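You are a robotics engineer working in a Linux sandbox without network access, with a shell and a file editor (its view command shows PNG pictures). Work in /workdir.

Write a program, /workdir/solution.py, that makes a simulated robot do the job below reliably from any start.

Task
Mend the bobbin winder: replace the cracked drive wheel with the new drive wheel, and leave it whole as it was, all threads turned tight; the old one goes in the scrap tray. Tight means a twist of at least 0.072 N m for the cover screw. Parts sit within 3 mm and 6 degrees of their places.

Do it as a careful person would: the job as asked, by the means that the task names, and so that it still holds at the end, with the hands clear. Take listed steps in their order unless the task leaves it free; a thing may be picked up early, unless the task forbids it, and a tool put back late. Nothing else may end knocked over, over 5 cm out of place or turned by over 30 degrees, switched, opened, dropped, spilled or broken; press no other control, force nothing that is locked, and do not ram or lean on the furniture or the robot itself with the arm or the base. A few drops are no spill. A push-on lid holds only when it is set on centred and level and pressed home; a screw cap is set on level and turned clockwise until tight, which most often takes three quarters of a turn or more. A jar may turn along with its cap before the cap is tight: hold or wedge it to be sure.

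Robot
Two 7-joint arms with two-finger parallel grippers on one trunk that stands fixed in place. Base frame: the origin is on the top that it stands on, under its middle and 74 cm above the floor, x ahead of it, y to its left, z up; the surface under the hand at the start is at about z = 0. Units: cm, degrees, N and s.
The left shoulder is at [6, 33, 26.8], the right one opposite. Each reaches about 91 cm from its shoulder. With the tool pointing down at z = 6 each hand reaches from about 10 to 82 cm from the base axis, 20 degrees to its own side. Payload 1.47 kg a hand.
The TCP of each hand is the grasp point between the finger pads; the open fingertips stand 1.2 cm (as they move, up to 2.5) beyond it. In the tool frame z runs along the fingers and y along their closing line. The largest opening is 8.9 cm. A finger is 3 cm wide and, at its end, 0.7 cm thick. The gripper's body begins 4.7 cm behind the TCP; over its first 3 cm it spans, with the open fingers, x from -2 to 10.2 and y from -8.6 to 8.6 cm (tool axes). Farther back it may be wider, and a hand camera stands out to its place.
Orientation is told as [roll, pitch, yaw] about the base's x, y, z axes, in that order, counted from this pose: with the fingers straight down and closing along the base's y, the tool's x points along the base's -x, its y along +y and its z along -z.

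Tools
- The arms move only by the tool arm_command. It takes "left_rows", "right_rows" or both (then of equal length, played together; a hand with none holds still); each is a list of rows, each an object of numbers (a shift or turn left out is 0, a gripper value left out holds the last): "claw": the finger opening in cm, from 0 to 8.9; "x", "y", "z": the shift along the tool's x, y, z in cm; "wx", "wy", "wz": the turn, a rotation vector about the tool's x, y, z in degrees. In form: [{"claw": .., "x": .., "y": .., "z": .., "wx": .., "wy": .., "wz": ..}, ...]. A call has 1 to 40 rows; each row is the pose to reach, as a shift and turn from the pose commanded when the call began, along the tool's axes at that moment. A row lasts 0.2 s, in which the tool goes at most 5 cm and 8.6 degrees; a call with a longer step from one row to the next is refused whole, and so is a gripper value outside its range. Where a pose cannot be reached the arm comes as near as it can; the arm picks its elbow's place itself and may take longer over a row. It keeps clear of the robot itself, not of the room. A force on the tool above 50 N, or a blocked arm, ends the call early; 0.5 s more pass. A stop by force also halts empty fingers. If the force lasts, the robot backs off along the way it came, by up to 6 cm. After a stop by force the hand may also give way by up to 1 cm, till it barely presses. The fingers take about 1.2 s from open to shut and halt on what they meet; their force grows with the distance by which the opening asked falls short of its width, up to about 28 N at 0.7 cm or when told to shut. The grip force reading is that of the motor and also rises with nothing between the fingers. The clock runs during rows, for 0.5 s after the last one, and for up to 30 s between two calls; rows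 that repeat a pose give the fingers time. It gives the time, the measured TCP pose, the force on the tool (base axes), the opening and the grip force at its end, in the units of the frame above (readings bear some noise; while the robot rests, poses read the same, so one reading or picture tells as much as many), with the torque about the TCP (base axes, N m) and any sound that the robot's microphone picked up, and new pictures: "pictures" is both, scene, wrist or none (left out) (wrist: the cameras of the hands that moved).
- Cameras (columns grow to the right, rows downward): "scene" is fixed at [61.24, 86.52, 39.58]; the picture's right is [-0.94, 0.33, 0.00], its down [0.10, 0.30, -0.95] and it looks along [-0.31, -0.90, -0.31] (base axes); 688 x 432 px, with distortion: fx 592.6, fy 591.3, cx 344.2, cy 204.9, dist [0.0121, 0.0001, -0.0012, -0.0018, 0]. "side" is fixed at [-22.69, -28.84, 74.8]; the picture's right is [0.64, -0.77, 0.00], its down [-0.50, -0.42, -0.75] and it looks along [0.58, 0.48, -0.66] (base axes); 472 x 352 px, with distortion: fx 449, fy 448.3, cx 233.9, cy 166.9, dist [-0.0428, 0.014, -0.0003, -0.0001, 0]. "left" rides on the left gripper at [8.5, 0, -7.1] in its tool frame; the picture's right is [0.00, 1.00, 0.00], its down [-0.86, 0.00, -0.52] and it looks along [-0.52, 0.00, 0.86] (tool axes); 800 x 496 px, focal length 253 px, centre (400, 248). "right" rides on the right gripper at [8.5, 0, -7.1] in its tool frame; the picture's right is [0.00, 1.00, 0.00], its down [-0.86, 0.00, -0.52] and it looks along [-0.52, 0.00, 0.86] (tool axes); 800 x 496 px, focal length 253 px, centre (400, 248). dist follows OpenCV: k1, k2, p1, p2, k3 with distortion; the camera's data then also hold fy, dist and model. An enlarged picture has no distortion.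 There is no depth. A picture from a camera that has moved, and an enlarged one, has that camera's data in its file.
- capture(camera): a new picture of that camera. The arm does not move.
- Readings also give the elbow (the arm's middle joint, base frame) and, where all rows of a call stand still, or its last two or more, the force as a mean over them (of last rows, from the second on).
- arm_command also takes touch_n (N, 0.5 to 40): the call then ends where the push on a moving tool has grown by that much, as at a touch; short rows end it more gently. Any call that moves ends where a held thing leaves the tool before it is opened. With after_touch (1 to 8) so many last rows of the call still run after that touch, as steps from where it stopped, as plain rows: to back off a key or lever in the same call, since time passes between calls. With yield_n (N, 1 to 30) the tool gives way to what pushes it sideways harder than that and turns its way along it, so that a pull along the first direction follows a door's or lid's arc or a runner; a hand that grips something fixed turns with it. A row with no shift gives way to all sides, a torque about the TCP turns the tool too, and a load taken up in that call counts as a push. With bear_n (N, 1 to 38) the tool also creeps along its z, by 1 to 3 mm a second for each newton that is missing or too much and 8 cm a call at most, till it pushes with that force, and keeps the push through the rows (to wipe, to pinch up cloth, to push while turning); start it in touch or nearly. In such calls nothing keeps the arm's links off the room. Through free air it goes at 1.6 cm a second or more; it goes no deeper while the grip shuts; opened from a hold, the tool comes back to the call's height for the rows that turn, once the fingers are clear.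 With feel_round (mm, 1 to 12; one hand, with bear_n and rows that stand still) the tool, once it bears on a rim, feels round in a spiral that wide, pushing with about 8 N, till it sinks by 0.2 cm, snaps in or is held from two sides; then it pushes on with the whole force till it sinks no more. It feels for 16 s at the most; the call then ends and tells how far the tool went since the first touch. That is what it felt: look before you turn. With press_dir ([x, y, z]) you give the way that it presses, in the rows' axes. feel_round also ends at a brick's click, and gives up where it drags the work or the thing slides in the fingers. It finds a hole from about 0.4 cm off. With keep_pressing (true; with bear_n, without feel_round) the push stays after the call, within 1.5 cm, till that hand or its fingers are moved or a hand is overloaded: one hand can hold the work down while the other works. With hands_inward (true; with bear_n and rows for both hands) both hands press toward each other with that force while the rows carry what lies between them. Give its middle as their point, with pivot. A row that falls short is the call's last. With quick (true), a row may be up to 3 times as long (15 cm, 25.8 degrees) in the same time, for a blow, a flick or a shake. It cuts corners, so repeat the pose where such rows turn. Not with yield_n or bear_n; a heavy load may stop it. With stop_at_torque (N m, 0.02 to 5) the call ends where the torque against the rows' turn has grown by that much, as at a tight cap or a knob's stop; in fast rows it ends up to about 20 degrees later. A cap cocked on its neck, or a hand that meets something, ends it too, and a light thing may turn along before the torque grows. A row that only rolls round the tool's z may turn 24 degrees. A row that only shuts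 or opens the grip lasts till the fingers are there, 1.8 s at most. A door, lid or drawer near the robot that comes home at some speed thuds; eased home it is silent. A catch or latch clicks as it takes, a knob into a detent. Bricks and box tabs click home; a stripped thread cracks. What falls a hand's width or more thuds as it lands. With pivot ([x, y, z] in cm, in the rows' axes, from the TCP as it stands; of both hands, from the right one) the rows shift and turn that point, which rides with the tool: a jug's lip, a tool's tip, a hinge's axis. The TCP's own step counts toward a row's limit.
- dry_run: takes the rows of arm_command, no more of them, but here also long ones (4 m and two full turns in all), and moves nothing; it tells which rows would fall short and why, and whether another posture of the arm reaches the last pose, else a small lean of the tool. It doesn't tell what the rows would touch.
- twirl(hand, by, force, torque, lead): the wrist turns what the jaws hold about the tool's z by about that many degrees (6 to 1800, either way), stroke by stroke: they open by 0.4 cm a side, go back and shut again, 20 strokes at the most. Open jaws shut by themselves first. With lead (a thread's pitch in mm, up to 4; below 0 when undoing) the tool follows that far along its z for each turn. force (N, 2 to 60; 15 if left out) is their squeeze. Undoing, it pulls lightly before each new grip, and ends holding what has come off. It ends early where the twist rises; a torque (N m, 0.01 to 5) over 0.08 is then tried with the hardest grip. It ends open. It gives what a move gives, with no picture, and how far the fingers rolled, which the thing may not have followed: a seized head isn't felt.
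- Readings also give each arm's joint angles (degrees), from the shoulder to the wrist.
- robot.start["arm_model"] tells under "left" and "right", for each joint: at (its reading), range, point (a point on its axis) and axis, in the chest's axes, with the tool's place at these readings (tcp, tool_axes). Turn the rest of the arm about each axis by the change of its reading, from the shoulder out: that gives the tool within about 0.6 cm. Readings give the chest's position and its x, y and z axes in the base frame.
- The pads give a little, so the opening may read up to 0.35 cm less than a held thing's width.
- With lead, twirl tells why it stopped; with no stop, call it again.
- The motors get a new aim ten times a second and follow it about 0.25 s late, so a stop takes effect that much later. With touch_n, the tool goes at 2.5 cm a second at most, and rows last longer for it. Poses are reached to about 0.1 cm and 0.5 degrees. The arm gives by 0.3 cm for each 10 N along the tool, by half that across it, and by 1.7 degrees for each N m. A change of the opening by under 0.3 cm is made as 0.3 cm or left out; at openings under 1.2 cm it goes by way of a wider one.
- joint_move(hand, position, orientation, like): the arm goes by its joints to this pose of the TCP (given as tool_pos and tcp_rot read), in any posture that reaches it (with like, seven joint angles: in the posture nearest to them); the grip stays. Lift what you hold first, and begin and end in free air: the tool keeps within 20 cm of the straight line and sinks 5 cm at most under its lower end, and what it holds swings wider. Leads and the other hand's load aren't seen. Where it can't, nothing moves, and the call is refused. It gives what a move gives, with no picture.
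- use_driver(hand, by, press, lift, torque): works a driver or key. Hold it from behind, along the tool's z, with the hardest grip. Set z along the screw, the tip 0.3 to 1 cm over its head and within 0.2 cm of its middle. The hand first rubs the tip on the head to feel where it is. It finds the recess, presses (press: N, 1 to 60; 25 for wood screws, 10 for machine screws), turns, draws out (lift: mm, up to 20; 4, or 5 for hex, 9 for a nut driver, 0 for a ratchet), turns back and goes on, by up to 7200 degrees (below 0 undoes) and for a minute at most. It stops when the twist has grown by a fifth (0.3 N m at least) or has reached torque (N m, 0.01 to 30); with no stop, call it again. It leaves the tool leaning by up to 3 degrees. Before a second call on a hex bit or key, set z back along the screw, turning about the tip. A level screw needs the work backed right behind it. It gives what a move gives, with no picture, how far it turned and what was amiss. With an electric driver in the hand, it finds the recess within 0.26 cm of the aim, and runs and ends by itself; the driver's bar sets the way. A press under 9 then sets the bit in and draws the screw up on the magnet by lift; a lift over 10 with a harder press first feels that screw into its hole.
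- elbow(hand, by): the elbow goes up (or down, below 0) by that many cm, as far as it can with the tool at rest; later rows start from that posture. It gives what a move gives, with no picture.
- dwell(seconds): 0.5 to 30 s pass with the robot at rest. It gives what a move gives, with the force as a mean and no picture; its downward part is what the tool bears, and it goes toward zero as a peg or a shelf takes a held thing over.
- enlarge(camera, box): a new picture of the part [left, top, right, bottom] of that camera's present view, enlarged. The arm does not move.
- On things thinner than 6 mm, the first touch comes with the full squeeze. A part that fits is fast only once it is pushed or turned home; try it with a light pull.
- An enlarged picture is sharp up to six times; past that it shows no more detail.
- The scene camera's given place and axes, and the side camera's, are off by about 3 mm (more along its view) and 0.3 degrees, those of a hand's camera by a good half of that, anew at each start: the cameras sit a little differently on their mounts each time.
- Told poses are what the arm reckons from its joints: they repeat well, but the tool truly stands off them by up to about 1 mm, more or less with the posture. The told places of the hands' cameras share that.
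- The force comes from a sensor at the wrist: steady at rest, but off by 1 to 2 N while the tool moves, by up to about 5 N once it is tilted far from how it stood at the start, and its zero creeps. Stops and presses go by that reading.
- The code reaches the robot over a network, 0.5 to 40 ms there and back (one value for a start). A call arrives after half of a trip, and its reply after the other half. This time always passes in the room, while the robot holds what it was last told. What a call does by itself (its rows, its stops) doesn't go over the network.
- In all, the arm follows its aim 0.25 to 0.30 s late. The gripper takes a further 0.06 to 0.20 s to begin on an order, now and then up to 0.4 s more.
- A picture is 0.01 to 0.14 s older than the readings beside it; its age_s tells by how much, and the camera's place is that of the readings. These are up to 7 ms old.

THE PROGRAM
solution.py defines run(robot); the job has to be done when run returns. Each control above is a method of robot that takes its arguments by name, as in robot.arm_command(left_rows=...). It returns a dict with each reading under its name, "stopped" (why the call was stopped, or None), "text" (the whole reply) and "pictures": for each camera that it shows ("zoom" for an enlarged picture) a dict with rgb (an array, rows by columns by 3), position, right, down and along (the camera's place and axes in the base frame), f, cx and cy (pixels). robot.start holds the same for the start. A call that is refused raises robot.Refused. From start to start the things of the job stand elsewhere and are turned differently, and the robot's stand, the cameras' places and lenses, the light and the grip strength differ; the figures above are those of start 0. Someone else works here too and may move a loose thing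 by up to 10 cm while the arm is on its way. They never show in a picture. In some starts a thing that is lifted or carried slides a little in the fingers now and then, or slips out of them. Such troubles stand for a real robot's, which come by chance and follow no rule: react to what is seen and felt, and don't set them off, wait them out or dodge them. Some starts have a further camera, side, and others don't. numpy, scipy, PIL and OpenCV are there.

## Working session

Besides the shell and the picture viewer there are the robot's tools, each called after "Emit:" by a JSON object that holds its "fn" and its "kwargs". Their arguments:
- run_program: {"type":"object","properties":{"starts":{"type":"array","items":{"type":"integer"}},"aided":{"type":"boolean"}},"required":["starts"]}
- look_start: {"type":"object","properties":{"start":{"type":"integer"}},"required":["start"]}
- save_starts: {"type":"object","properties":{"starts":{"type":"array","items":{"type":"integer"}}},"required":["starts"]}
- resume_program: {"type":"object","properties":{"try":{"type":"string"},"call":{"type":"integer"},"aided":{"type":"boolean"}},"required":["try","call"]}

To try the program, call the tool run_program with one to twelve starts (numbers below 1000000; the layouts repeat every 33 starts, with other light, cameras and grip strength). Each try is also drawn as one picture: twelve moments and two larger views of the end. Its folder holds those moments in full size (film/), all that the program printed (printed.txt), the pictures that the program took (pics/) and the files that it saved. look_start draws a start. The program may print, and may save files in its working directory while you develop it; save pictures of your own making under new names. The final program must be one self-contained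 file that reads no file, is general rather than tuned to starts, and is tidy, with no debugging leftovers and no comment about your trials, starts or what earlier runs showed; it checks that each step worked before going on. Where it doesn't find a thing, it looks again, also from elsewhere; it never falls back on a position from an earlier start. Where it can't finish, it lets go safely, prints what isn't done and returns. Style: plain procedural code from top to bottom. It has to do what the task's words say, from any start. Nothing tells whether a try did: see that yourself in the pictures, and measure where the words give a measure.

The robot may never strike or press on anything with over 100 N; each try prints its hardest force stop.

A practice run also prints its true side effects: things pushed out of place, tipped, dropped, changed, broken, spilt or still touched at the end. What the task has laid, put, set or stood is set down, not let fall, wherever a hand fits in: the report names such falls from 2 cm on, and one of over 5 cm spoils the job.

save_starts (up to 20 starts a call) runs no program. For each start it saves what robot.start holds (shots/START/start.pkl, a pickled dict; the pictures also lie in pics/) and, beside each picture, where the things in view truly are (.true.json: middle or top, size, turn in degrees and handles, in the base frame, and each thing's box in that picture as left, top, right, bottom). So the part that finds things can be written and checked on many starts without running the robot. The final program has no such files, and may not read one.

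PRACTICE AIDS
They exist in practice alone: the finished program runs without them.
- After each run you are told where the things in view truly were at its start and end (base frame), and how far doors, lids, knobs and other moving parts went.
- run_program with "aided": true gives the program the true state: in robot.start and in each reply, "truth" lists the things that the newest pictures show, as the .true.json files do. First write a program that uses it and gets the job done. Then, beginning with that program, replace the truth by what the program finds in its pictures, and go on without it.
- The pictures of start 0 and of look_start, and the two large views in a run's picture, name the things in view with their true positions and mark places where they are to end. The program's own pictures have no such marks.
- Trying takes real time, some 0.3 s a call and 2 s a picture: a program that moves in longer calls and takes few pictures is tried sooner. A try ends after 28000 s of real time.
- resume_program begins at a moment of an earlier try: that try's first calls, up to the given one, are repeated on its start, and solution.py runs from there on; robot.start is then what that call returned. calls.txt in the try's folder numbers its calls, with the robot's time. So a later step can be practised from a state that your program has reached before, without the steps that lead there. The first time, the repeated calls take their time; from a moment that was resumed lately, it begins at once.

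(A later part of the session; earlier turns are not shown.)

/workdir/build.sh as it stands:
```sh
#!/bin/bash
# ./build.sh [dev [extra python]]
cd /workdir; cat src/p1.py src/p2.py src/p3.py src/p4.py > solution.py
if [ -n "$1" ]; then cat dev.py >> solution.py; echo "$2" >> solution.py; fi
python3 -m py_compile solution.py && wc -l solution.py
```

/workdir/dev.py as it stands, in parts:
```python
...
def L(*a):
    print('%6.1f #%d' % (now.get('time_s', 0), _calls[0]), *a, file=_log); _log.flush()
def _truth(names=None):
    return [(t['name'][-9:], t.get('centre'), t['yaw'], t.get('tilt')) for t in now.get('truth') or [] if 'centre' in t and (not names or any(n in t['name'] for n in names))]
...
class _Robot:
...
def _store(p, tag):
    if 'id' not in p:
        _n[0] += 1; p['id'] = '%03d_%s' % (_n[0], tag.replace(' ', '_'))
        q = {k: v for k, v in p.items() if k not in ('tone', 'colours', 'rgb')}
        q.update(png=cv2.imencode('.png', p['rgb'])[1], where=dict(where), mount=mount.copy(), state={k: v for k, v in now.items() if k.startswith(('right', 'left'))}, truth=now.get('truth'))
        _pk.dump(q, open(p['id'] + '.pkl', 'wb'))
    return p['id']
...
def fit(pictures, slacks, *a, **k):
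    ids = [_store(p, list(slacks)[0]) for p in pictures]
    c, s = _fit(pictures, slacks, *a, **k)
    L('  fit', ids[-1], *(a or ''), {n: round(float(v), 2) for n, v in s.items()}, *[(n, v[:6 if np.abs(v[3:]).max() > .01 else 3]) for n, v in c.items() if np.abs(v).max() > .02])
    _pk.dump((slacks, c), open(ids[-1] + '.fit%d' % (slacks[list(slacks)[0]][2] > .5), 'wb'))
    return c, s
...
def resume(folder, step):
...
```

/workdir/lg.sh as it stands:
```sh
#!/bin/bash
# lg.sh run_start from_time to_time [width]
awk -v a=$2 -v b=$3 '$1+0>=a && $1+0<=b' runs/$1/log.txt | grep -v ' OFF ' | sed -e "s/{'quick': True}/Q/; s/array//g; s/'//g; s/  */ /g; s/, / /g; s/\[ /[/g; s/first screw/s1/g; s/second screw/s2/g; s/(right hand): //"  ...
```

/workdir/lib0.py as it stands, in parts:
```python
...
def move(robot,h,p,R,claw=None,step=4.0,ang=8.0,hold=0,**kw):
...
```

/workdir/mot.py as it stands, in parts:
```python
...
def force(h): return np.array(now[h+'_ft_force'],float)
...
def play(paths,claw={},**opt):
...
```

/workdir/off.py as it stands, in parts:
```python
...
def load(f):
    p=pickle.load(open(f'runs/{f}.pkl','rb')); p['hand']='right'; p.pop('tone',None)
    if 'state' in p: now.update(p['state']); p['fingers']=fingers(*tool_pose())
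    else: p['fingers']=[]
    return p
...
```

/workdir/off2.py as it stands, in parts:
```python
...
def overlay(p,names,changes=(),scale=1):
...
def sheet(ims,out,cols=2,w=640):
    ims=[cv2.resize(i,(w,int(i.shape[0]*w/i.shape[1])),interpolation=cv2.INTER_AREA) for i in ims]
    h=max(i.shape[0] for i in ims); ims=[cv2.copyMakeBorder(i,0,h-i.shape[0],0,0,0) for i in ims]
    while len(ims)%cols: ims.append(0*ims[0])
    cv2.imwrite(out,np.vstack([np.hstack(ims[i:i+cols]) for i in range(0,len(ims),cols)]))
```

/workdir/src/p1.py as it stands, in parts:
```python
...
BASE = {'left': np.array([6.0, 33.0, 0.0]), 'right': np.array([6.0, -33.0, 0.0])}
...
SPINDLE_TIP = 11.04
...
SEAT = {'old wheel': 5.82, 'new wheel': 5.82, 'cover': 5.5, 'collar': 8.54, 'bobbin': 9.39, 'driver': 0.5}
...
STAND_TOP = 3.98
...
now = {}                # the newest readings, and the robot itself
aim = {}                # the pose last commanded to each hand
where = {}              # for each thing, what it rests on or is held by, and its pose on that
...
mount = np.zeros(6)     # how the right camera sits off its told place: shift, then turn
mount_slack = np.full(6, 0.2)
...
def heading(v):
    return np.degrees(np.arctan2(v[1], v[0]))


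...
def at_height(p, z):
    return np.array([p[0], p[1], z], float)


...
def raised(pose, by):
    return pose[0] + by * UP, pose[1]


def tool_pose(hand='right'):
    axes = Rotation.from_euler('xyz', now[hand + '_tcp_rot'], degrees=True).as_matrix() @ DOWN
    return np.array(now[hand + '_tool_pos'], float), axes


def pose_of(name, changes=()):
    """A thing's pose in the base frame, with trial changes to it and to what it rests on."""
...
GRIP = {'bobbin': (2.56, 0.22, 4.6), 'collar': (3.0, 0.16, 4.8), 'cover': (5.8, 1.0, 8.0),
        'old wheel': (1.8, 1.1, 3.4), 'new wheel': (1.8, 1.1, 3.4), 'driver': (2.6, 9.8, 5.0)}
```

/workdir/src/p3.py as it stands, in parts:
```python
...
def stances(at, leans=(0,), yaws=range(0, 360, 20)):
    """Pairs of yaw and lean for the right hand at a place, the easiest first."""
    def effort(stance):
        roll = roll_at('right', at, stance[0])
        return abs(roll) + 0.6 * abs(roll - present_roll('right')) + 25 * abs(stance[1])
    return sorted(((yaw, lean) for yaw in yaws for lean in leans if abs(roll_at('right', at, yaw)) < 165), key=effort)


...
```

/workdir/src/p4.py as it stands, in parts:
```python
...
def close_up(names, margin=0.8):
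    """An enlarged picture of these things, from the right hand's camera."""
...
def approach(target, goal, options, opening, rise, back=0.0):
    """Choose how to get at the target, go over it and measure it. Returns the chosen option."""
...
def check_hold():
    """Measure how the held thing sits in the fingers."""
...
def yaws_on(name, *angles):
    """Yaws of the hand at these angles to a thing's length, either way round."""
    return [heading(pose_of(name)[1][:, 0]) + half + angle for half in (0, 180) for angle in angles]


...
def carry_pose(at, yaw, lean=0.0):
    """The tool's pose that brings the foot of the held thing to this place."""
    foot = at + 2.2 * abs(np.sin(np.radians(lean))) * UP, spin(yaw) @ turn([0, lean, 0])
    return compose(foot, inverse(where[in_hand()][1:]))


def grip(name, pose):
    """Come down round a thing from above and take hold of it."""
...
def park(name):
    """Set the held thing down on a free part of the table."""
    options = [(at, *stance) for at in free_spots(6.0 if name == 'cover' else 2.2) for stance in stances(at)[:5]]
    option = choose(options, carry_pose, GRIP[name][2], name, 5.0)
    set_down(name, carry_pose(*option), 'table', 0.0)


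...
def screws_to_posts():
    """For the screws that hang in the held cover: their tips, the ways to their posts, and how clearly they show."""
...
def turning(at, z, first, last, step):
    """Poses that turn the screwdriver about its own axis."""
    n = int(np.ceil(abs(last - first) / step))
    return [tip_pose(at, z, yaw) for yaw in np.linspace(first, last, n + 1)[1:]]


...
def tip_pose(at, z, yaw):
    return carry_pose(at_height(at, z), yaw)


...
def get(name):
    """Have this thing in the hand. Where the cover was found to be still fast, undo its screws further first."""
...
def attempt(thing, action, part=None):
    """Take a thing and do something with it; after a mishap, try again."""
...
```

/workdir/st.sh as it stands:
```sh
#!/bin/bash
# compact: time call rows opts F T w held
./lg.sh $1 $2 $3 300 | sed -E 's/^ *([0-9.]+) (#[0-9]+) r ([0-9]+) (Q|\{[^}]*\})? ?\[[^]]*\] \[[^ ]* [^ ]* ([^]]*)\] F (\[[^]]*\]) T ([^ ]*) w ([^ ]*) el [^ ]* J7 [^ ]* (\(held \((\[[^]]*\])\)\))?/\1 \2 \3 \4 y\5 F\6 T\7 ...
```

```bash
cd /workdir && t() { ./st.sh $1 $2 $3 200 | grep -E "\{t[37]\}|MISHAP|STEP|POSTS" | sed -E 's/^([0-9.]+) #[0-9]+ [0-9]+ \{t(.)\} y[^ ]* F\[[^]]*\] T[^ ]* w[^ ]* (\[[^]]*\]) *([0-9]+ TOUCH)?.*/t\2\3\4/; s/[0-9]+ TOUCH/!/' | tr '\n' ' ' | sed 's/  */ /g'; echo; echo; }; t 028_start8 725 770; t 028_start8 345 425; t 028_start50 325 495;  t 028_start50 716 800; t 028_start5 511 612; t 028_start5 913 1070; ./st.sh 028_start5 697 890 | grep -E "sat|fit" | cut -c1-90 | paste - - | head -14
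```

```text
t3[31.64 -16.83 10.9 ]! t3[31.55 -16.89 9.78]! t3[31.58 -16.9 10.25]! t3[31.57 -16.88 10.73]! t3[31.55 -16.93 8.63]! t7[31.57 -16.92 8.63]! 740.7 #560 STEP None press_collar () 747.7 #568 STEP bobbin seat () t3[31.63 -16.84 9.41] t7[31.64 -16.82 9.4 ]! 

t3[16.91 -3.68 0.44]! 347.7 #254 STEP new wheel seat () t3[31.6 -16.85 8.38]! t3[31.64 -16.88 5.87] t7[31.64 -16.88 5.87]! 378.9 #279 STEP cover seat () t3[31.73 -16.89 6.74] 403.6 #301 POSTS [0.09 0.09 -0.27] [-0.14 0.13 -0.32] [1.89 2.13] [1 1] 404.6 #305 POSTS [0.13 -0.02 -0.14] [-0.08 0.02 -0.19] [1.85 2.17] [1 1] t3[31.69 -16.76 6.3 ] 406.1 #309 POSTS [0.1 -0.04 0.18] [-0.11 0.01 0.12] [1.9 2.17] [1 1] t7[31.7 -16.76 5.55]! 411.3 #314 STEP driver tighten (s1,) 

t3[12.39 -17.74 7.64]! t3[12.42 -17.77 7.61]! t3[12.41 -17.7 7.89]! t3[12.36 -17.7 8.23]! t3[12.46 -17.76 8.47]! t3[12.34 -17.6 8.61]! t3[12.32 -17.88 8.58]! t3[12.49 -17.68 8.52]! t3[12.28 -17.62 8.59]! t3[12.49 -17.87 8.99]! t3[12.44 -17.61 8.58]! t3[12.33 -17.75 8.53]! t3[12.57 -17.75 8.6 ]! t3[12.29 -17.61 8.58]! t3[12.39 -17.9 8.98]! t3[12.53 -17.65 8.62]! t3[12.27 -17.71 9.08]! t3[12.54 -17.82 9.54]! t3[12.39 -17.57 9.97]! t3[12.3 -17.86 9.57]! t3[12.58 -17.73 10.11]! 386.0 #287 MISHAP <run_path>.Mishap: the new wheel does not go into its place t3[32.36 -22.75 0.09]! t3[12.45 -17.74 6.11] t3[12.46 -17.75 5.88]! t7[12.45 -17.74 5.88]! 422.7 #325 STEP cover seat () t3[12.36 -17.75 6.87] 452.4 #350 POSTS [-0.01 -0.14 -0.4 ] [0.18 -0.14 -0.41] [1.74 1.95] [0 0] 453.5 #354 POSTS [-0.1 0.03 -0.13] [0.08 -0.05 -0.17] [1.72 1.92] [0 0] t3[12.43 -17.86 6.34] 455.2 #358 POSTS [-0.17 0.05 0.12] [0.07 -0.05 0.11] [1.71 1.92] [0 0] 456.9 #362 POSTS [-0.08 0.03 -0.26] [0.08 -0.03 -0.27] [1.69 1.9 ] [0 0] t3[12.45 -17.9 6.31] 458.8 #366 POSTS [-0.1 0.05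 0.15] [0.07 -0.03 0.14] [1.7 1.94] [0 0] t7[12.52 -17.84 5.55]! 464.1 #371 STEP driver tighten (s1,) 

t3[46.58 -30.54 0.54] t7[46.61 -30.56 0.51]! 733.1 #551 STEP collar seat () t3[12.44 -17.7 10.92]! t3[12.43 -17.76 8.85]! t7[12.48 -17.79 8.64]! 759.3 #578 STEP None press_collar () 767.6 #587 STEP bobbin seat () t3[12.41 -17.76 9.42] t7[12.43 -17.71 9.41]! 

 511.4 #313 STEP new wheel seat () t3[29.76 5.26 0.03]! t3[26.7 -13.75 6.07] t3[26.73 -13.72 5.9 ]! t7[26.73 -13.73 5.9 ]! 579.0 #402 STEP cover seat () t3[26.73 -13.68 6.79] 602.6 #424 POSTS [-0.01 -0.06 -0.32] [-0.24 -0.07 -0.35] [1.93 1.99] [0 0] 603.8 #428 POSTS [0.1 -0.02 -0.19] [-0.1 0.04 -0.24] [2. 1.98] [0 0] t3[26.58 -13.76 6.28] 605.5 #432 POSTS [0.1 -0.03 0.22] [-0.08 0.04 0.17] [2.02 2. ] [0 0] t7[26.59 -13.73 5.54]! 611.1 #437 STEP driver tighten (s1,) 

 913.5 #639 STEP driver seat () t3[44.72 -35.35 0.53] t7[44.72 -35.34 0.53] 929.2 #652 STEP collar seat () t3[26.74 -13.78 10.87]! t3[26.74 -13.8 10.83]! t3[26.75 -13.7 10.91]! t3[26.65 -13.77 10.82]! t3[26.88 -13.81 10.98]! t3[26.73 -13.64 10.93]! t3[26.69 -13.8 10.76]! t3[26.94 -13.72 10.98]! t3[26.61 -13.71 10.93]! t3[26.86 -13.98 10.99]! t3[26.78 -13.62 10.99]! t3[26.62 -13.8 10.91]! t3[26.9 -13.84 10.98]! t3[26.63 -13.56 10.99]! t3[26.73 -14. 10.99]! t3[26.93 -13.61 10.98]! t3[26.58 -13.77 10.9 ]! t3[26.93 -13.97 10.99]! t3[26.75 -13.53 10.96]! t3[26.55 -13.98 10.98]! t3[26.99 -13.73 10.97]! 994.7 #711 MISHAP <run_path>.Mishap: the collar does not go into its place t3[31.8 -38.73 -0.03]! t3[26.82 -13.72 10.91]! t3[26.84 -13.78 10.89]! t3[26.84 -13.68 10.97]! t3[26.73 -13.77 10.82]! t3[26.93 -13.8 11. ]! t3[26.82 -13.55 11.01]! t3[26.78 -13.82 8.61]! t7[26.8 -13.79 8.61]! 1040.9 #758 STEP None press_collar () 1048.1 #766 STEP bobbin seat () t3[26.77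 -13.72 9.43]! t7[26.78 -13.7 9.42]! 

 697.8 #482 fit 062_driver [0. 0. 0.] {driver: 0.91 all: 0.91} (driver ([-0.14 0.11 -0.09 	 701.2 #486 fit 063_winder [0. 0. 0.] {winder: 0.88 new wheel: 0.0 body: 1.0 cover: 0.77 s
 702.5 #488 fit 064_driver [0. 0. 0.] {driver: 0.94 all: 0.94} (driver ([-0.01 -0.05 -0.  	709.1 #494 14 {sat: 0.08} y105.3 F[-2.7 -0.4 7.5] T-0.01 w2.52 [22.66 -12.01 8.94] 
716.7 #496 14 {sat: 0.08} y105.3 F[-1.8 -0.1 6.4] T-0.02 w2.52 [22.64 -11.99 8.87] 	721.3 #498 14 {sat: 0.08} y13.6 F[0.1 0.5 0.9] T-0.01 w2.52 [22.68 -11.93 8.86]  4 the tor
738.7 #515 14 {sat: 0.08} y105.1 F[-3.7 0.6 7.4] T-0.01 w2.52 [22.61 -12.05 8.76] 	746.3 #517 14 {sat: 0.08} y105.2 F[-3.3 -1.1 12.9] T0.0 w2.48 [22.69 -12.04 8.98] 
750.9 #519 14 {sat: 0.08} y13.7 F[-0.4 0.4 1.0] T-0.01 w2.48 [22.71 -12.04 8.99]  4 the to	768.9 #536 14 {sat: 0.08} y104.8 F[0.1 0.7 1.5] T-0.03 w2.48 [22.72 -12.15 8.67] 
780.5 #538 36 {sat: 0.08} y105.4 F[-1.6 -1.4 8.6] T-0.01 w2.45 [22.73 -12.16 8.68] 	792.1 #540 36 {sat: 0.08} y105.0 F[-1.4 -0.6 5.3] T0.0 w2.39 [22.7  -12.05 8.53] 
804.2 #542 36 {sat: 0.08} y105.1 F[-3.0 -0.3 7.5] T-0.02 w2.39 [22.66 -12.05 8.45] 	815.9 #544 36 {sat: 0.08} y105.1 F[-2.3 0.6 6.7] T-0.01 w2.39 [22.65 -12.01 8.38] 
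827.5 #546 36 {sat: 0.08} y105.0 F[-2.9 -0.2 7.2] T0.0 w2.39 [22.64 -11.99 8.31] 	832.2 #548 36 {sat: 0.08} y14.3 F[-0.2 0.2 1.5] T-0.01 w2.39 [22.74 -12.14 8.61]  4 the to
846.7 #565 36 {sat: 0.08} y14.3 F[0.0 -0.1 1.4] T-0.02 w2.39 [22.79 -12.24 8.55]  3 the to	861.3 #582 36 {sat: 0.08} y14.2 F[-0.1 0.3 1.4] T-0.01 w2.39 [22.81 -12.28 8.54]  3 the to
875.9 #599 36 {sat: 0.08} y14.1 F[-0.6 0.1 0.2] T-0.01 w2.39 [22.78 -12.32 8.46]  3 the to	
```

```bash
cd /workdir
cat > exp4.py <<'E'
def _load(f):
    p = _pk.load(open('/workdir/runs/' + f, 'rb')); where.update(p['where']); mount[:] = p['mount']; mount_slack[:] = 0
    for h in BASE: aim[h] = tool_pose(h)
def _see(tag, names):
    _store(close_up(names), tag); L('EXP', tag, _truth(['cover screw', 'wheel cover']))
def _screw():
    _load('028_start2/019_driver.pkl'); now['twist at rest'] = 0
    _see('lifted', ['second screw']); at = pose_of('second screw')[0]
    for k in range(8):
        z = 8.88
        play('right', [tip_pose(at, z + 0.2, 125), tip_pose(at, z - 0.33, 125)], quick=True); _see('pressed', ['second screw'])
        play('right', turning(at, z - 0.33, 125, 395, 23), quick=True); _see('turned', ['second screw'])
        play('right', [tip_pose(at, z + 0.8, 395)] * 2 + turning(at, z + 0.8, 395, 125, 23), quick=True); _see('lifted', ['second screw'])
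        if any(t[3] > 30 for t in _truth(['cover screw'])): break
def _feel(name, goal, top, offs):
    for dx, dy in offs:
        try: check_hold()
        except Mishap: L('EXP hold?')
        g = goal(); g = g[0] + [dx, dy, 0], g[1]
        move(raised(g, top - SEAT[name] + 0.3))
        for k in range(3):
            t0 = now['time_s']
            play('right', [aim['right']] * 4, bear_n=9, feel_round=3)
            L('EXP', name, dx, dy, k, 'dt', round(now['time_s'] - t0, 1), pose_of(name)[0] - at_height(pose_of('stand' if name == 'driver' else 'winder')[0], 0), force(), now['stopped'])
            if pose_of(name)[0][2] < SEAT[name] + 0.5: break
        move((at_height(aim['right'][0], g[0][2] + top - SEAT[name] + 2.5), aim['right'][1]), shift=0.6)
def _fits():
    resume('028_start8', 6); _load('028_start8/021_driver.pkl'); now['mishaps'] = 0
    move(raised(aim['right'], 1.5))
    offs = [(0, 0), (.12, 0), (0, -.12), (-.15, .15), (0, 0)]
    def g(name, sup):
        yaw = heading(pose_of(name)[1][:, 0]); return lambda: carry_pose(at_height(pose_of(sup)[0], SEAT[name]), yaw)
    _feel('driver', g('driver', 'stand'), STAND_TOP, offs)
    attempt('driver', seat); attempt('cover', park)
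    for name in ('old wheel', 'collar', 'bobbin'):
        get(name)
        def goal(yaw, _): return carry_pose(at_height(pose_of('winder')[0], SEAT[name]), yaw)
        o = approach('winder', goal, lambda: stances(pose_of('winder')[0], (0,), yaws_on('winder', 0)), GRIP[name][2], 15 - SEAT[name])
        _feel(name, lambda: goal(*o), SPINDLE_TIP, offs[:5 if name != 'bobbin' else 4]); park(name)
def run(robot):
    now.update(robot.start, robot=_Robot(robot))
    try: _screw() if now['right_tool_pos'][0] < 20 else _fits()
    except Exception: L(_tb.format_exc()); print(_tb.format_exc()[-500:])
E
./build.sh dev "$(cat exp4.py)"; ls runs/028_start8 | grep -E "^0(19|2[0-2]).*pkl"; ./st.sh 028_start8 238 246 | cut -c1-100
```

```text
1522 solution.py
019_driver.pkl
020_stand.pkl
021_driver.pkl
022_stand.pkl
238.3 #154 12 Q y-162.1 F[-0.1 -0.1 -0.6] T0.0 w2.58 [51.09 -29.66 7.92] 
 238.3 #155 fit 020_stand [0. 0. 0.] {stand: 0.94 all: 0.94} (stand ([-0.02 0.07 0.02 0.  0.  -0.02]
 238.3 #155 measured stand True [51.11 -29.61 0.03] -42.2 [9.35 9.25] []
239.1 #157 1 Q y-162.1 F[-0.3 0.0 -0.4] T0.01 w2.58 [51.12 -29.6  6.44] 
 239.1 #158 fit 021_driver [0. 0. 0.] {driver: 0.92 all: 0.92} (driver ([-0.03 -0.04 -0.06 0.15 -0.2
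239.9 #159 1  y-162.0 F[-0.1 0.0 -0.5] T0.01 w2.58 [51.12 -29.61 5.04] 
243.0 #160 30 {t3} y-162.1 F[0.0 -0.1 -0.5] T0.0 w2.58 [51.09 -29.63 3.46]  13 TOUCH 
243.9 #161 1  y-162.1 F[-0.2 0.2 -0.5] T0.0 w2.58 [51.12 -29.72 3.98] 
245.6 #162 24 {t3} y-162.1 F[-0.3 0.2 0.3] T0.0 w2.58 [51.14 -29.67 3.46]  6 TOUCH 
```

Emit:
{"fn": "resume_program", "kwargs": {"try": "028_start2", "call": 158, "aided": true}}

```text
start 2: the program ran to its end; ended at 253 s after 7 calls; force stops 0; side effects: bw driver is still touched; picture: runs/029_start2/film.png
truly, at the start (base frame, cm): bobbin winder middle [14.2, -17.8, 5.5], turned -50.0 degrees; new drive wheel middle [24.4, -4.5, 1.1], turned -119.0 degrees; wheel cover middle [12.2, -15.5, 6.9], turned -50.0 degrees; bobbin middle [12.2, -15.5, 10.0], turned -50.0 degrees; cover screw middle [9.4, -12.2, 8.0], turned -50.0 degrees; cover screw middle [15.1, -18.9, 8.0], turned -50.0 degrees; bobbin collar middle [12.2, -15.5, 9.0], turned -50.0 degrees; scrap top [16.5, 3.5, 0.4], turned -30.0 degrees; cross screwdriver middle [49.2, -31.6, 7.8], turned -45.0 degrees; leaflet middle [49.7, 3.1, 13.3], turned -35.0 degrees; scrap tray middle [16.5, 3.5, 1.1], turned -30.0 degrees
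truly, at the end (base frame, cm): bobbin winder middle [14.2, -17.8, 5.5], turned -50.0 degrees; new drive wheel middle [24.4, -4.5, 1.1], turned -119.0 degrees; wheel cover middle [12.1, -15.5, 7.0], turned -47.0 degrees; bobbin middle [31.3, -14.5, 0.6], turned -69.0 degrees; cover screw middle [9.0, -11.9, 8.7], turned -4.0 degrees; cover screw middle [15.1, -18.9, 8.5], turned 26.0 degrees; bobbin collar middle [32.3, -27.6, 0.5], turned -17.0 degrees; cracked drive wheel middle [12.2, -15.5, 6.9], turned -50.0 degrees; scrap top [16.5, 3.5, 0.4], turned -30.0 degrees; cross screwdriver middle [9.4, -12.2, 17.1], turned -123.0 degrees; scrap tray middle [16.5, 3.5, 1.1], turned -30.0 degrees; leaflet middle [49.7, 3.1, 13.3], turned -35.0 degrees
```

Emit:
{"fn": "resume_program", "kwargs": {"try": "028_start8", "call": 159, "aided": true}}

```text
start 8: the program ran to its end; ended at 500 s after 144 calls; force stops 0; side effects: none; picture: runs/030_start8/film.png
truly, at the start (base frame, cm): bobbin winder middle [34.6, -17.0, 5.5], turned -3.0 degrees; new drive wheel middle [38.2, -45.8, 1.1], turned 40.0 degrees; wheel cover middle [31.6, -16.8, 6.9], turned -3.0 degrees; bobbin middle [31.6, -16.8, 10.0], turned -3.0 degrees; cover screw middle [27.2, -16.6, 8.0], turned -3.0 degrees; cover screw middle [36.0, -17.0, 8.0], turned -3.0 degrees; bobbin collar middle [31.6, -16.8, 9.0], turned -3.0 degrees; scrap top [16.9, -3.8, 0.4], turned -58.0 degrees; cross screwdriver middle [51.2, -29.6, 7.8], turned -42.0 degrees; leaflet middle [47.0, 11.9, 13.3], turned -39.0 degrees; scrap tray middle [16.9, -3.8, 1.1], turned -58.0 degrees
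truly, at the end (base frame, cm): bobbin winder middle [34.5, -17.1, 5.5], turned -2.0 degrees; new drive wheel middle [38.2, -45.8, 1.1], turned 40.0 degrees; wheel cover middle [54.6, -16.8, 1.5], turned 20.0 degrees; bobbin middle [28.7, 5.9, 0.6], turned 21.0 degrees; cover screw middle [50.4, -18.4, 2.5], turned 172.0 degrees; cover screw middle [58.7, -15.4, 2.5], turned -173.0 degrees; bobbin collar middle [33.6, -32.0, 0.5], turned 18.0 degrees; cracked drive wheel middle [41.7, -5.0, 1.1], turned 16.0 degrees; scrap top [16.9, -3.8, 0.4], turned -58.0 degrees; scrap tray middle [16.9, -3.8, 1.1], turned -58.0 degrees; leaflet middle [47.0, 11.9, 13.3], turned -39.0 degrees; cross screwdriver middle [51.2, -29.7, 7.8], turned 9.0 degrees
tool_pos'][0] < 20 else _fits()
                                                        ~~~~~^^
  File "solution.py", line 1515, in _fits
    get(name)
    ~~~^^^^^^
  File "solution.py", line 1304, in get
    take(name)
    ~~~~^^^^^^
  File "solution.py", line 989, in take
    grip(name, goal(yaw, lean))
    ~~~~^^^^^^^^^^^^^^^^^^^^^^^
  File "solution.py", line 958, in grip
    raise Mishap(f'the fingers did not close on the {name}')
<run_path>.Mishap: the fingers did not close on the bobbin
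```

```bash
cd /workdir; ./st.sh 029_start2 0 999 220; grep -E "EXP|feel_round" runs/030_start8/log.txt | sed -E "s/.*feel_round.*\]\)\) //; s/'//g; s/  */ /g" | cut -c1-260; ./st.sh 030_start8 488 510 160; cat > t2.py <<'E'
from off2 import *
ims=[overlay(load(f),[]) for f in sorted(glob.glob('runs/029_start2/*.pkl'))]
sheet(ims,'v/a.png',2,560)
E
python3 t2.py
```

```text
 245.1 #1 EXP lifted [(eel cover [12.2 -15.6 7.0] -48.0 0) (ver screw [9.3 -11.9 8.7] -15.0 68) (ver screw [15.1 -18.9 8.5] 27.0 0)]
246.1 #2 2 Q y124.5 F[0.6 0.0 -0.3] T0.0 w2.39 [9.4  -12.16 8.51] 
 246.1 #3 EXP pressed [(eel cover [12.1 -15.6 7.0] -47.0 0) (ver screw [9.2 -11.8 8.7] -11.0 68) (ver screw [15.1 -18.9 8.5] 27.0 0)]
249.1 #4 12 Q y35.0 F[0.2 0.1 -0.3] T0.0 w2.39 [9.39 -12.16 8.56] 
 249.1 #5 EXP turned [(eel cover [12.1 -15.5 7.0] -47.0 0) (ver screw [9.0 -11.9 8.7] -4.0 68) (ver screw [15.1 -18.9 8.5] 26.0 0)]
252.5 #6 14 Q y124.8 F[0.7 0.3 -0.4] T0.01 w2.39 [9.4  -12.15 9.66] 
 252.5 #7 EXP lifted [(eel cover [12.1 -15.5 7.0] -47.0 0) (ver screw [9.0 -11.9 8.7] -4.0 68) (ver screw [15.1 -18.9 8.5] 26.0 0)]
stopped in row 4 (right hand): it sank and bears again, or is held from two sides; the commanded pose is now the measured one [the right tool went since the first touch: [0.05, -0.03, -2.9]]
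 247.3 #4 EXP driver 0 0 0 dt 5.8 [0.19 0.13 0.53] [-0.5 -0.1 0.6] stopped in row 4 (right hand): it sank and bears again, or is held from two sides; the commanded pose is now the measured one
stopped in row 4 (right hand): it sank and bears again, or is held from two sides; the commanded pose is now the measured one [the right tool went since the first touch: [0.12, 0.17, -2.91]]
 256.8 #8 EXP driver 0.12 0 0 dt 6.1 [ 0.28 -0.01 0.51] [-0.3 -0.1 1. ] stopped in row 4 (right hand): it sank and bears again, or is held from two sides; the commanded pose is now the measured one
 [the right tool went since the first touch: [0.13, 0.18, -0.03]]
 279.7 #12 EXP driver 0 -0.12 0 dt 19.5 [0.38 0.06 0.46] [-0.1 -1.1 7.4] None
stopped in row 4 (right hand): it sank and bears again, or is held from two sides; the commanded pose is now the measured one [the right tool went since the first touch: [0.26, -0.19, -2.91]]
 291.3 #16 EXP driver -0.15 0.15 0 dt 8.1 [0.16 0.01 0.5 ] [-0.1 0.1 0.2] stopped in row 4 (right hand): it sank and bears again, or is held from two sides; the commanded pose is now the measured one
 [the right tool went since the first touch: [0.17, 0.11, -0.04]]
 314.0 #20 EXP driver 0 0 0 dt 19.3 [0.41 0.11 0.45] [-3.3 -2.4 7.7] None
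stopped in row 4 (right hand): it sank and bears again, or is held from two sides; the commanded pose is now the measured one [the right tool went since the first touch: [-0.02, -0.07, 0.0]]
 371.3 #70 EXP old wheel 0 0 0 dt 8.9 [-0.01 -0.02 5.91] [-0.7 0.4 0.7] stopped in row 4 (right hand): it sank and bears again, or is held from two sides; the commanded pose is now the measured one
stopped in row 4 (right hand): it sank and bears again, or is held from two sides; the commanded pose is now the measured one [the right tool went since the first touch: [-0.16, -0.07, -2.67]]
 380.7 #74 EXP old wheel 0.12 0 0 dt 5.4 [-0.01 -0.03 5.9 ] [0.4 0.3 0.4] stopped in row 4 (right hand): it sank and bears again, or is held from two sides; the commanded pose is now the measured one
stopped in row 4 (right hand): it sank and bears again, or is held from two sides; the commanded pose is now the measured one [the right tool went since the first touch: [-0.16, -0.02, 0.0]]
 397.9 #78 EXP old wheel 0 -0.12 0 dt 13.1 [-0.04 -0.03 5.89] [-0.1 0.1 0.9] stopped in row 4 (right hand): it sank and bears again, or is held from two sides; the commanded pose is now the measured one
stopped in row 4 (right hand): it sank and bears again, or is held from two sides; the commanded pose is now the measured one [the right tool went since the first touch: [0.06, -0.15, -2.7]]
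 409.4 #82 EXP old wheel -0.15 0.15 0 dt 7.5 [-0.02 -0.02 5.89] [-0.7 -0.1 0.5] stopped in row 4 (right hand): it sank and bears again, or is held from two sides; the commanded pose is now the measured one
stopped in row 4 (right hand): it sank and bears again, or is held from two sides; the commanded pose is now the measured one [the right tool went since the first touch: [-0.14, -0.04, -2.68]]
 419.9 #86 EXP old wheel 0 0 0 dt 6.6 [-0.08 -0.01 5.91] [-0.1 0.5 0.4] stopped in row 4 (right hand): it sank and bears again, or is held from two sides; the commanded pose is now the measured one
stopped in row 4 (right hand): it sank and bears again, or is held from two sides; the commanded pose is now the measured one [the right tool went since the first touch: [-0.17, -0.09, -2.34]]
 446.5 #111 EXP collar 0 0 0 dt 3.7 [-0.13 -0.03 8.62] [-0.6 0. 0.9] stopped in row 4 (right hand): it sank and bears again, or is held from two sides; the commanded pose is now the measured one
stopped in row 4 (right hand): it sank and bears again, or is held from two sides; the commanded pose is now the measured one [the right tool went since the first touch: [-0.31, -0.03, -2.44]]
 456.1 #115 EXP collar 0.12 0 0 dt 6.2 [-0.06 0.06 8.58] [-1.1 -0.3 0.8] stopped in row 4 (right hand): it sank and bears again, or is held from two sides; the commanded pose is now the measured one
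stopped in row 4 (right hand): it sank and bears again, or is held from two sides; the commanded pose is now the measured one [the right tool went since the first touch: [-0.18, 0.08, -2.36]]
 465.3 #119 EXP collar 0 -0.12 0 dt 6.0 [-0.13 -0.02 8.6 ] [-0.2 0.2 0.8] stopped in row 4 (right hand): it sank and bears again, or is held from two sides; the commanded pose is now the measured one
stopped in row 4 (right hand): it sank and bears again, or is held from two sides; the commanded pose is now the measured one [the right tool went since the first touch: [-0.03, -0.14, -2.3]]
 473.0 #123 EXP collar -0.15 0.15 0 dt 4.5 [-0.15 0.01 8.61] [-0.7 0. 1.3] stopped in row 4 (right hand): it sank and bears again, or is held from two sides; the commanded pose is now the measured one
stopped in row 4 (right hand): it sank and bears again, or is held from two sides; the commanded pose is now the measured one [the right tool went since the first touch: [-0.14, -0.02, -2.33]]
 481.1 #127 EXP collar 0 0 0 dt 4.9 [-0.13 0.06 8.64] [-0.6 -0.1 1.1] stopped in row 4 (right hand): it sank and bears again, or is held from two sides; the commanded pose is now the measured one
488.8 #132 11 {t3} y-180.0 F[-0.4 0.1 0.6] T-0.02 w2.99 [33.61 -31.95 0.03]  11 TOUCH 
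490.1 #133 1  y-180.0 F[-0.4 0.1 0.1] T-0.02 w4.79 
490.9 #134 1  y-180.0 F[-0.4 -0.1 0.2] T-0.03 w4.79 
 490.9 #135 fit 026_collar [0. 0. 0.] {collar: 0.95 all: 0.95} (collar ([0.09 0.05 0.06 -0.12 0.15 -0. ]
494.6 #138 13 Q y-139.9 F[-0.5 0.1 0.2] T-0.02 w4.49 
 494.6 #139 fit 027_bobbin [0. 0. 0.] {bobbin: 0.89 all: 0.89} (bobbin ([0.01 0.02 0.01]
 494.6 #139 measured bobbin True [33.62 -1.78 0.01] -140.3 [3.3 3.3] [(in winder [34.5 -17.1 5.5] -2.0 0) (bobbin [33.6 -1.8 0.6] 17.0 0) (in collar [33.6 -32.0
496.2 #141 1 Q y-139.9 F[-0.6 0.0 0.0] T-0.02 w4.49 
496.9 #142 1  y-139.9 F[-0.5 0.2 0.1] T-0.03 w4.49 
498.2 #143 4 {t5} y-139.9 F[-0.6 0.1 -0.1] T-0.01 w4.49 
499.8 #144 1  y-139.9 F[-0.6 -0.1 -0.2] T-0.02 w0.0 
 499.8 #144 Traceback (most recent call last):
```

View /workdir/v/a.png

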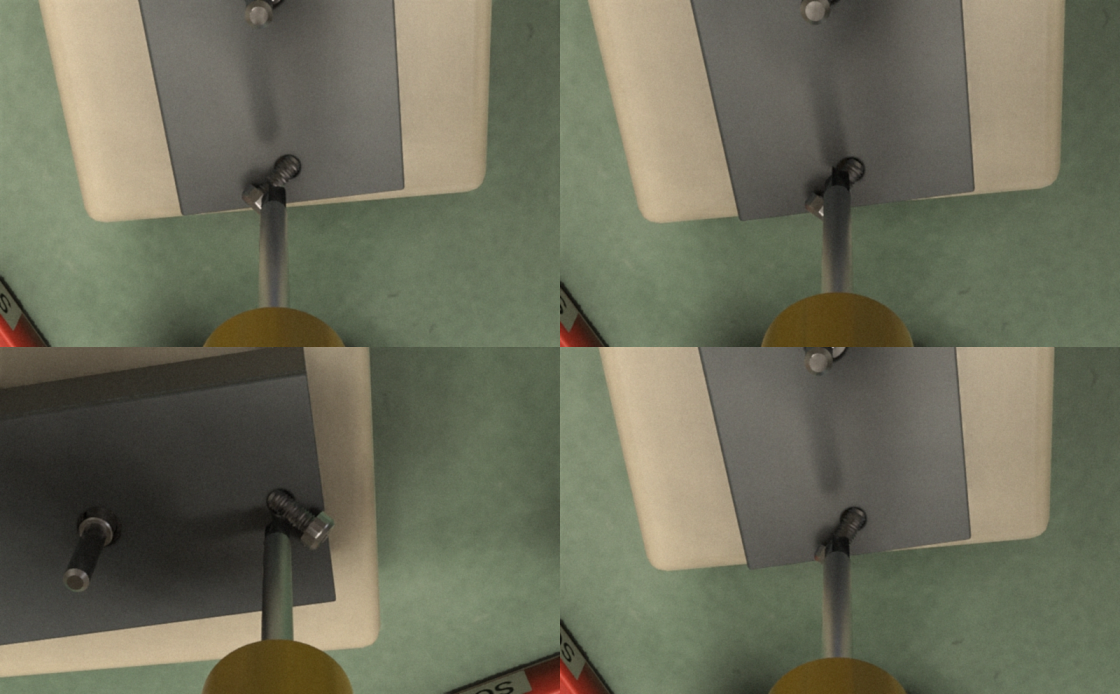

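```bash
cd /workdir
cat > exp5.py <<'E'
def _load(f):
    p = _pk.load(open('/workdir/runs/' + f, 'rb')); where.update(p['where']); mount[:] = p['mount']; mount_slack[:] = 0
    for h in BASE: aim[h] = tool_pose(h)
def _see(tag, names):
    _store(close_up(names), tag); L('EXP', tag, _truth(['cover screw', 'wheel cover']))
def run(robot):
    now.update(robot.start, robot=_Robot(robot))
    _load('028_start2/019_driver.pkl'); now['twist at rest'] = 0
    aim['right'] = raised(aim['right'], -0.34)
    _see('pressed', ['second screw'])
    for dz in (0.3, 0.15, 0.15, 0.15, 0.15, 0.25):
        play('right', [raised(aim['right'], dz)]); _see('up', ['second screw'])
E
./build.sh dev "$(cat exp5.py)"; cat > t2.py <<'E'
from off2 import *
ims=[]
for f in ['028_start8/063_collar']+[g[5:-4] for g in sorted(glob.glob('runs/030_start8/*_collar.pkl'))[1:2]]:
    p=load('runs/'+f+'.pkl'); c,s=S.fit([p],{'collar':(0.6,0.15,0.6,0.7,6,0)}); print(f,c,s,S.where['collar'][1]); ims.append(overlay(p,['collar'],c,2))
sheet(ims,'v/a.png',2,900)
for run in ('028_start8','028_start50','028_start5'):
    for f in sorted(glob.glob('runs/%s/*_first_screw.pkl'%run)):
        k=int(os.path.basename(f)[:3]); P=[load(glob.glob('runs/%s/%03d_*.pkl'%(run,j))[0]) for j in (k-1,k,k+1)]
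        for mode in (P,[P[0]]*3):
            it=iter(mode); S.close_up=lambda *a:next(it); tips,ways,q=S.screws_to_posts(); ax=S.tool_pose()[1]
            print(run,k,((tips-S.tool_pose()[0])@ax)[:,0],*(ways@ax),q,end=' | ')
        print()
E
python3 t2.py
```

```text
1491 solution.py
028_start8/063_collar {'collar': array([ 0.01, -0.01,  0.01, -0.04, -0.  ,  0.  ])} {'collar': np.float64(0.956989247311828), 'all': np.float64(0.956989247311828)} [ 0.01 -0.03  2.64]
030_start8/021_collar {'collar': array([ 0.03,  0.03, -0.01,  0.06, -0.02, -0.  ])} {'collar': np.float64(0.97), 'all': np.float64(0.97)} [-0.03  0.    2.65]
028_start8 38 [-4.56  4.46] [ 0.08 -0.09  0.27] [-0.15 -0.13  0.32] [1.89 2.13] | 028_start8 38 [-4.56  4.46] [ 0.08 -0.09  0.27] [-0.15 -0.13  0.32] [1.54 1.88] | 
028_start8 41 [-4.53  4.48] [0.13 0.01 0.14] [-0.08 -0.01  0.19] [1.85 2.17] | 028_start8 41 [-4.56  4.46] [0.16 0.01 0.14] [-0.07 -0.03  0.19] [1.56 1.89] | 
028_start8 44 [-4.55  4.46] [ 0.1   0.04 -0.18] [-0.11 -0.   -0.12] [1.9  2.17] | 028_start8 44 [-4.57  4.46] [ 0.12  0.04 -0.17] [-0.11 -0.   -0.12] [1.53 1.89] | 
028_start50 40 [-4.41  4.57] [-0.04 -0.13  0.4 ] [-0.22 -0.06  0.41] [1.74 1.95] | 028_start50 40 [-4.46  4.57] [ 0.01 -0.13  0.4 ] [-0.22 -0.06  0.41] [1.49 1.67] | 
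028_start50 43 [-4.45  4.54] [ 0.1  -0.02  0.13] [-0.09 -0.01  0.17] [1.72 1.92] | 028_start50 43 [-4.48  4.55] [ 0.13 -0.01  0.13] [-0.1  -0.01  0.17] [1.48 1.64] | 
028_start50 46 [-4.54  4.53] [ 0.18 -0.03 -0.12] [-0.09 -0.02 -0.11] [1.71 1.92] | 028_start50 46 [-4.49  4.55] [ 0.13 -0.02 -0.12] [-0.11 -0.02 -0.11] [1.46 1.61] | 
028_start50 49 [-4.46  4.51] [ 0.09 -0.01  0.26] [-0.08  0.    0.27] [1.69 1.9 ] | 028_start50 49 [-4.5   4.54] [ 0.14 -0.01  0.26] [-0.11 -0.02  0.27] [1.46 1.64] | 
028_start50 52 [-4.44  4.55] [ 0.11  0.01 -0.15] [-0.08  0.   -0.14] [1.7  1.94] | 028_start50 52 [-4.47  4.56] [ 0.14 -0.01 -0.15] [-0.09  0.01 -0.14] [1.46 1.64] | 
028_start5 50 [-4.51  4.5 ] [0.01 0.06 0.32] [-0.2   0.15  0.35] [1.93 1.99] | 028_start5 50 [-4.48  4.5 ] [-0.02  0.05  0.31] [-0.2   0.16  0.35] [1.61 1.87] | 
028_start5 53 [-4.49  4.51] [ 0.09 -0.02  0.19] [-0.11 -0.    0.24] [2.   1.98] | 028_start5 53 [-4.47  4.51] [ 0.08 -0.01  0.19] [-0.11 -0.    0.24] [1.63 1.87] | 
028_start5 56 [-4.5   4.49] [ 0.1  -0.01 -0.21] [-0.09 -0.01 -0.17] [2.02 2.  ] | 028_start5 56 [-4.46  4.5 ] [ 0.07 -0.01 -0.21] [-0.09 -0.02 -0.17] [1.61 1.89] | 
```

View /workdir/v/a.png

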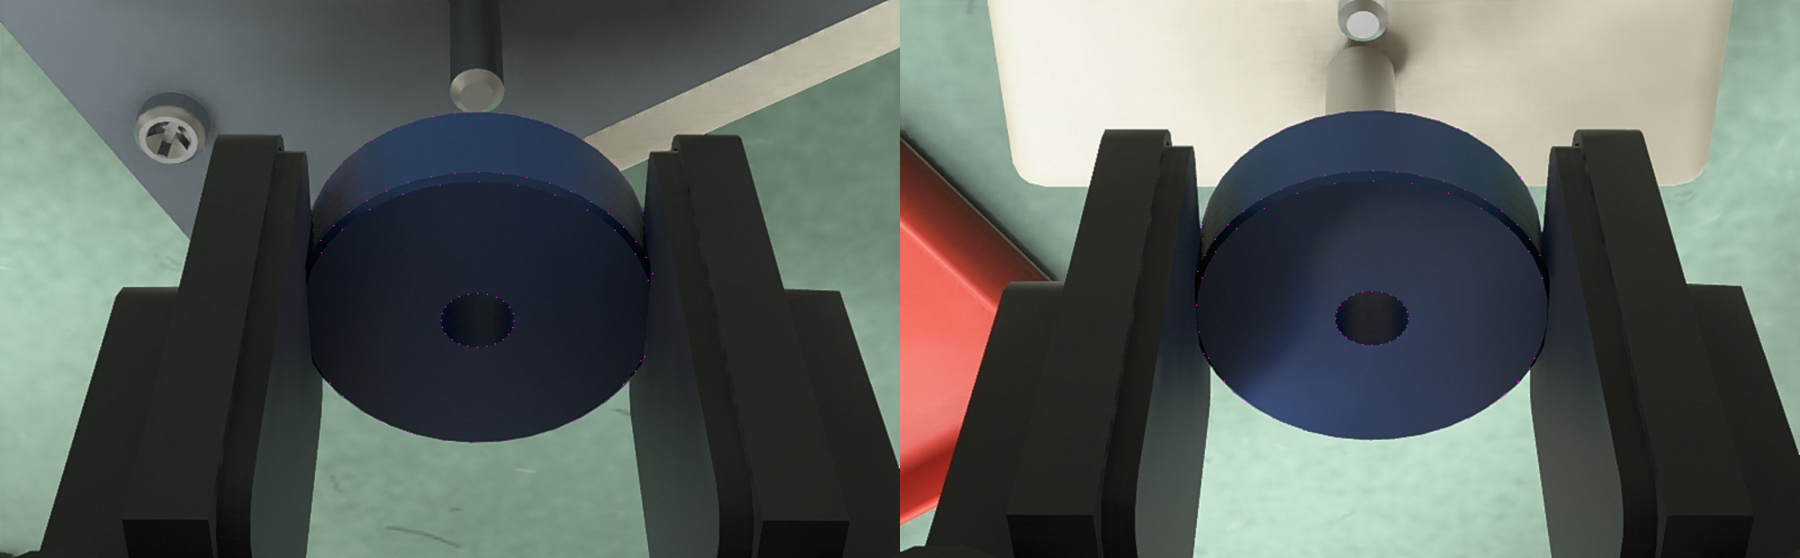

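Emit:
{"fn": "resume_program", "kwargs": {"try": "028_start2", "call": 157, "aided": true}}

```text
start 2: the program ran to its end; ended at 246 s after 13 calls; force stops 0; side effects: bw driver is still touched; picture: runs/031_start2/film.png
truly, at the start (base frame, cm): bobbin winder middle [14.2, -17.8, 5.5], turned -50.0 degrees; new drive wheel middle [24.4, -4.5, 1.1], turned -119.0 degrees; wheel cover middle [12.2, -15.5, 6.9], turned -50.0 degrees; bobbin middle [12.2, -15.5, 10.0], turned -50.0 degrees; cover screw middle [9.4, -12.2, 8.0], turned -50.0 degrees; cover screw middle [15.1, -18.9, 8.0], turned -50.0 degrees; bobbin collar middle [12.2, -15.5, 9.0], turned -50.0 degrees; scrap top [16.5, 3.5, 0.4], turned -30.0 degrees; cross screwdriver middle [49.2, -31.6, 7.8], turned -45.0 degrees; leaflet middle [49.7, 3.1, 13.3], turned -35.0 degrees; scrap tray middle [16.5, 3.5, 1.1], turned -30.0 degrees
truly, at the end (base frame, cm): bobbin winder middle [14.2, -17.8, 5.5], turned -50.0 degrees; new drive wheel middle [24.4, -4.5, 1.1], turned -119.0 degrees; wheel cover middle [12.2, -15.5, 7.0], turned -50.0 degrees; bobbin middle [31.3, -14.5, 0.6], turned -69.0 degrees; cover screw middle [9.4, -12.2, 8.5], turned -34.0 degrees; cover screw middle [15.1, -18.9, 8.5], turned 27.0 degrees; bobbin collar middle [32.3, -27.6, 0.5], turned -17.0 degrees; cracked drive wheel middle [12.2, -15.5, 6.9], turned -50.0 degrees; scrap top [16.5, 3.5, 0.4], turned -30.0 degrees; cross screwdriver middle [9.4, -12.2, 17.1], turned 147.0 degrees; scrap tray middle [16.5, 3.5, 1.1], turned -30.0 degrees; leaflet middle [49.7, 3.1, 13.3], turned -35.0 degrees
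```

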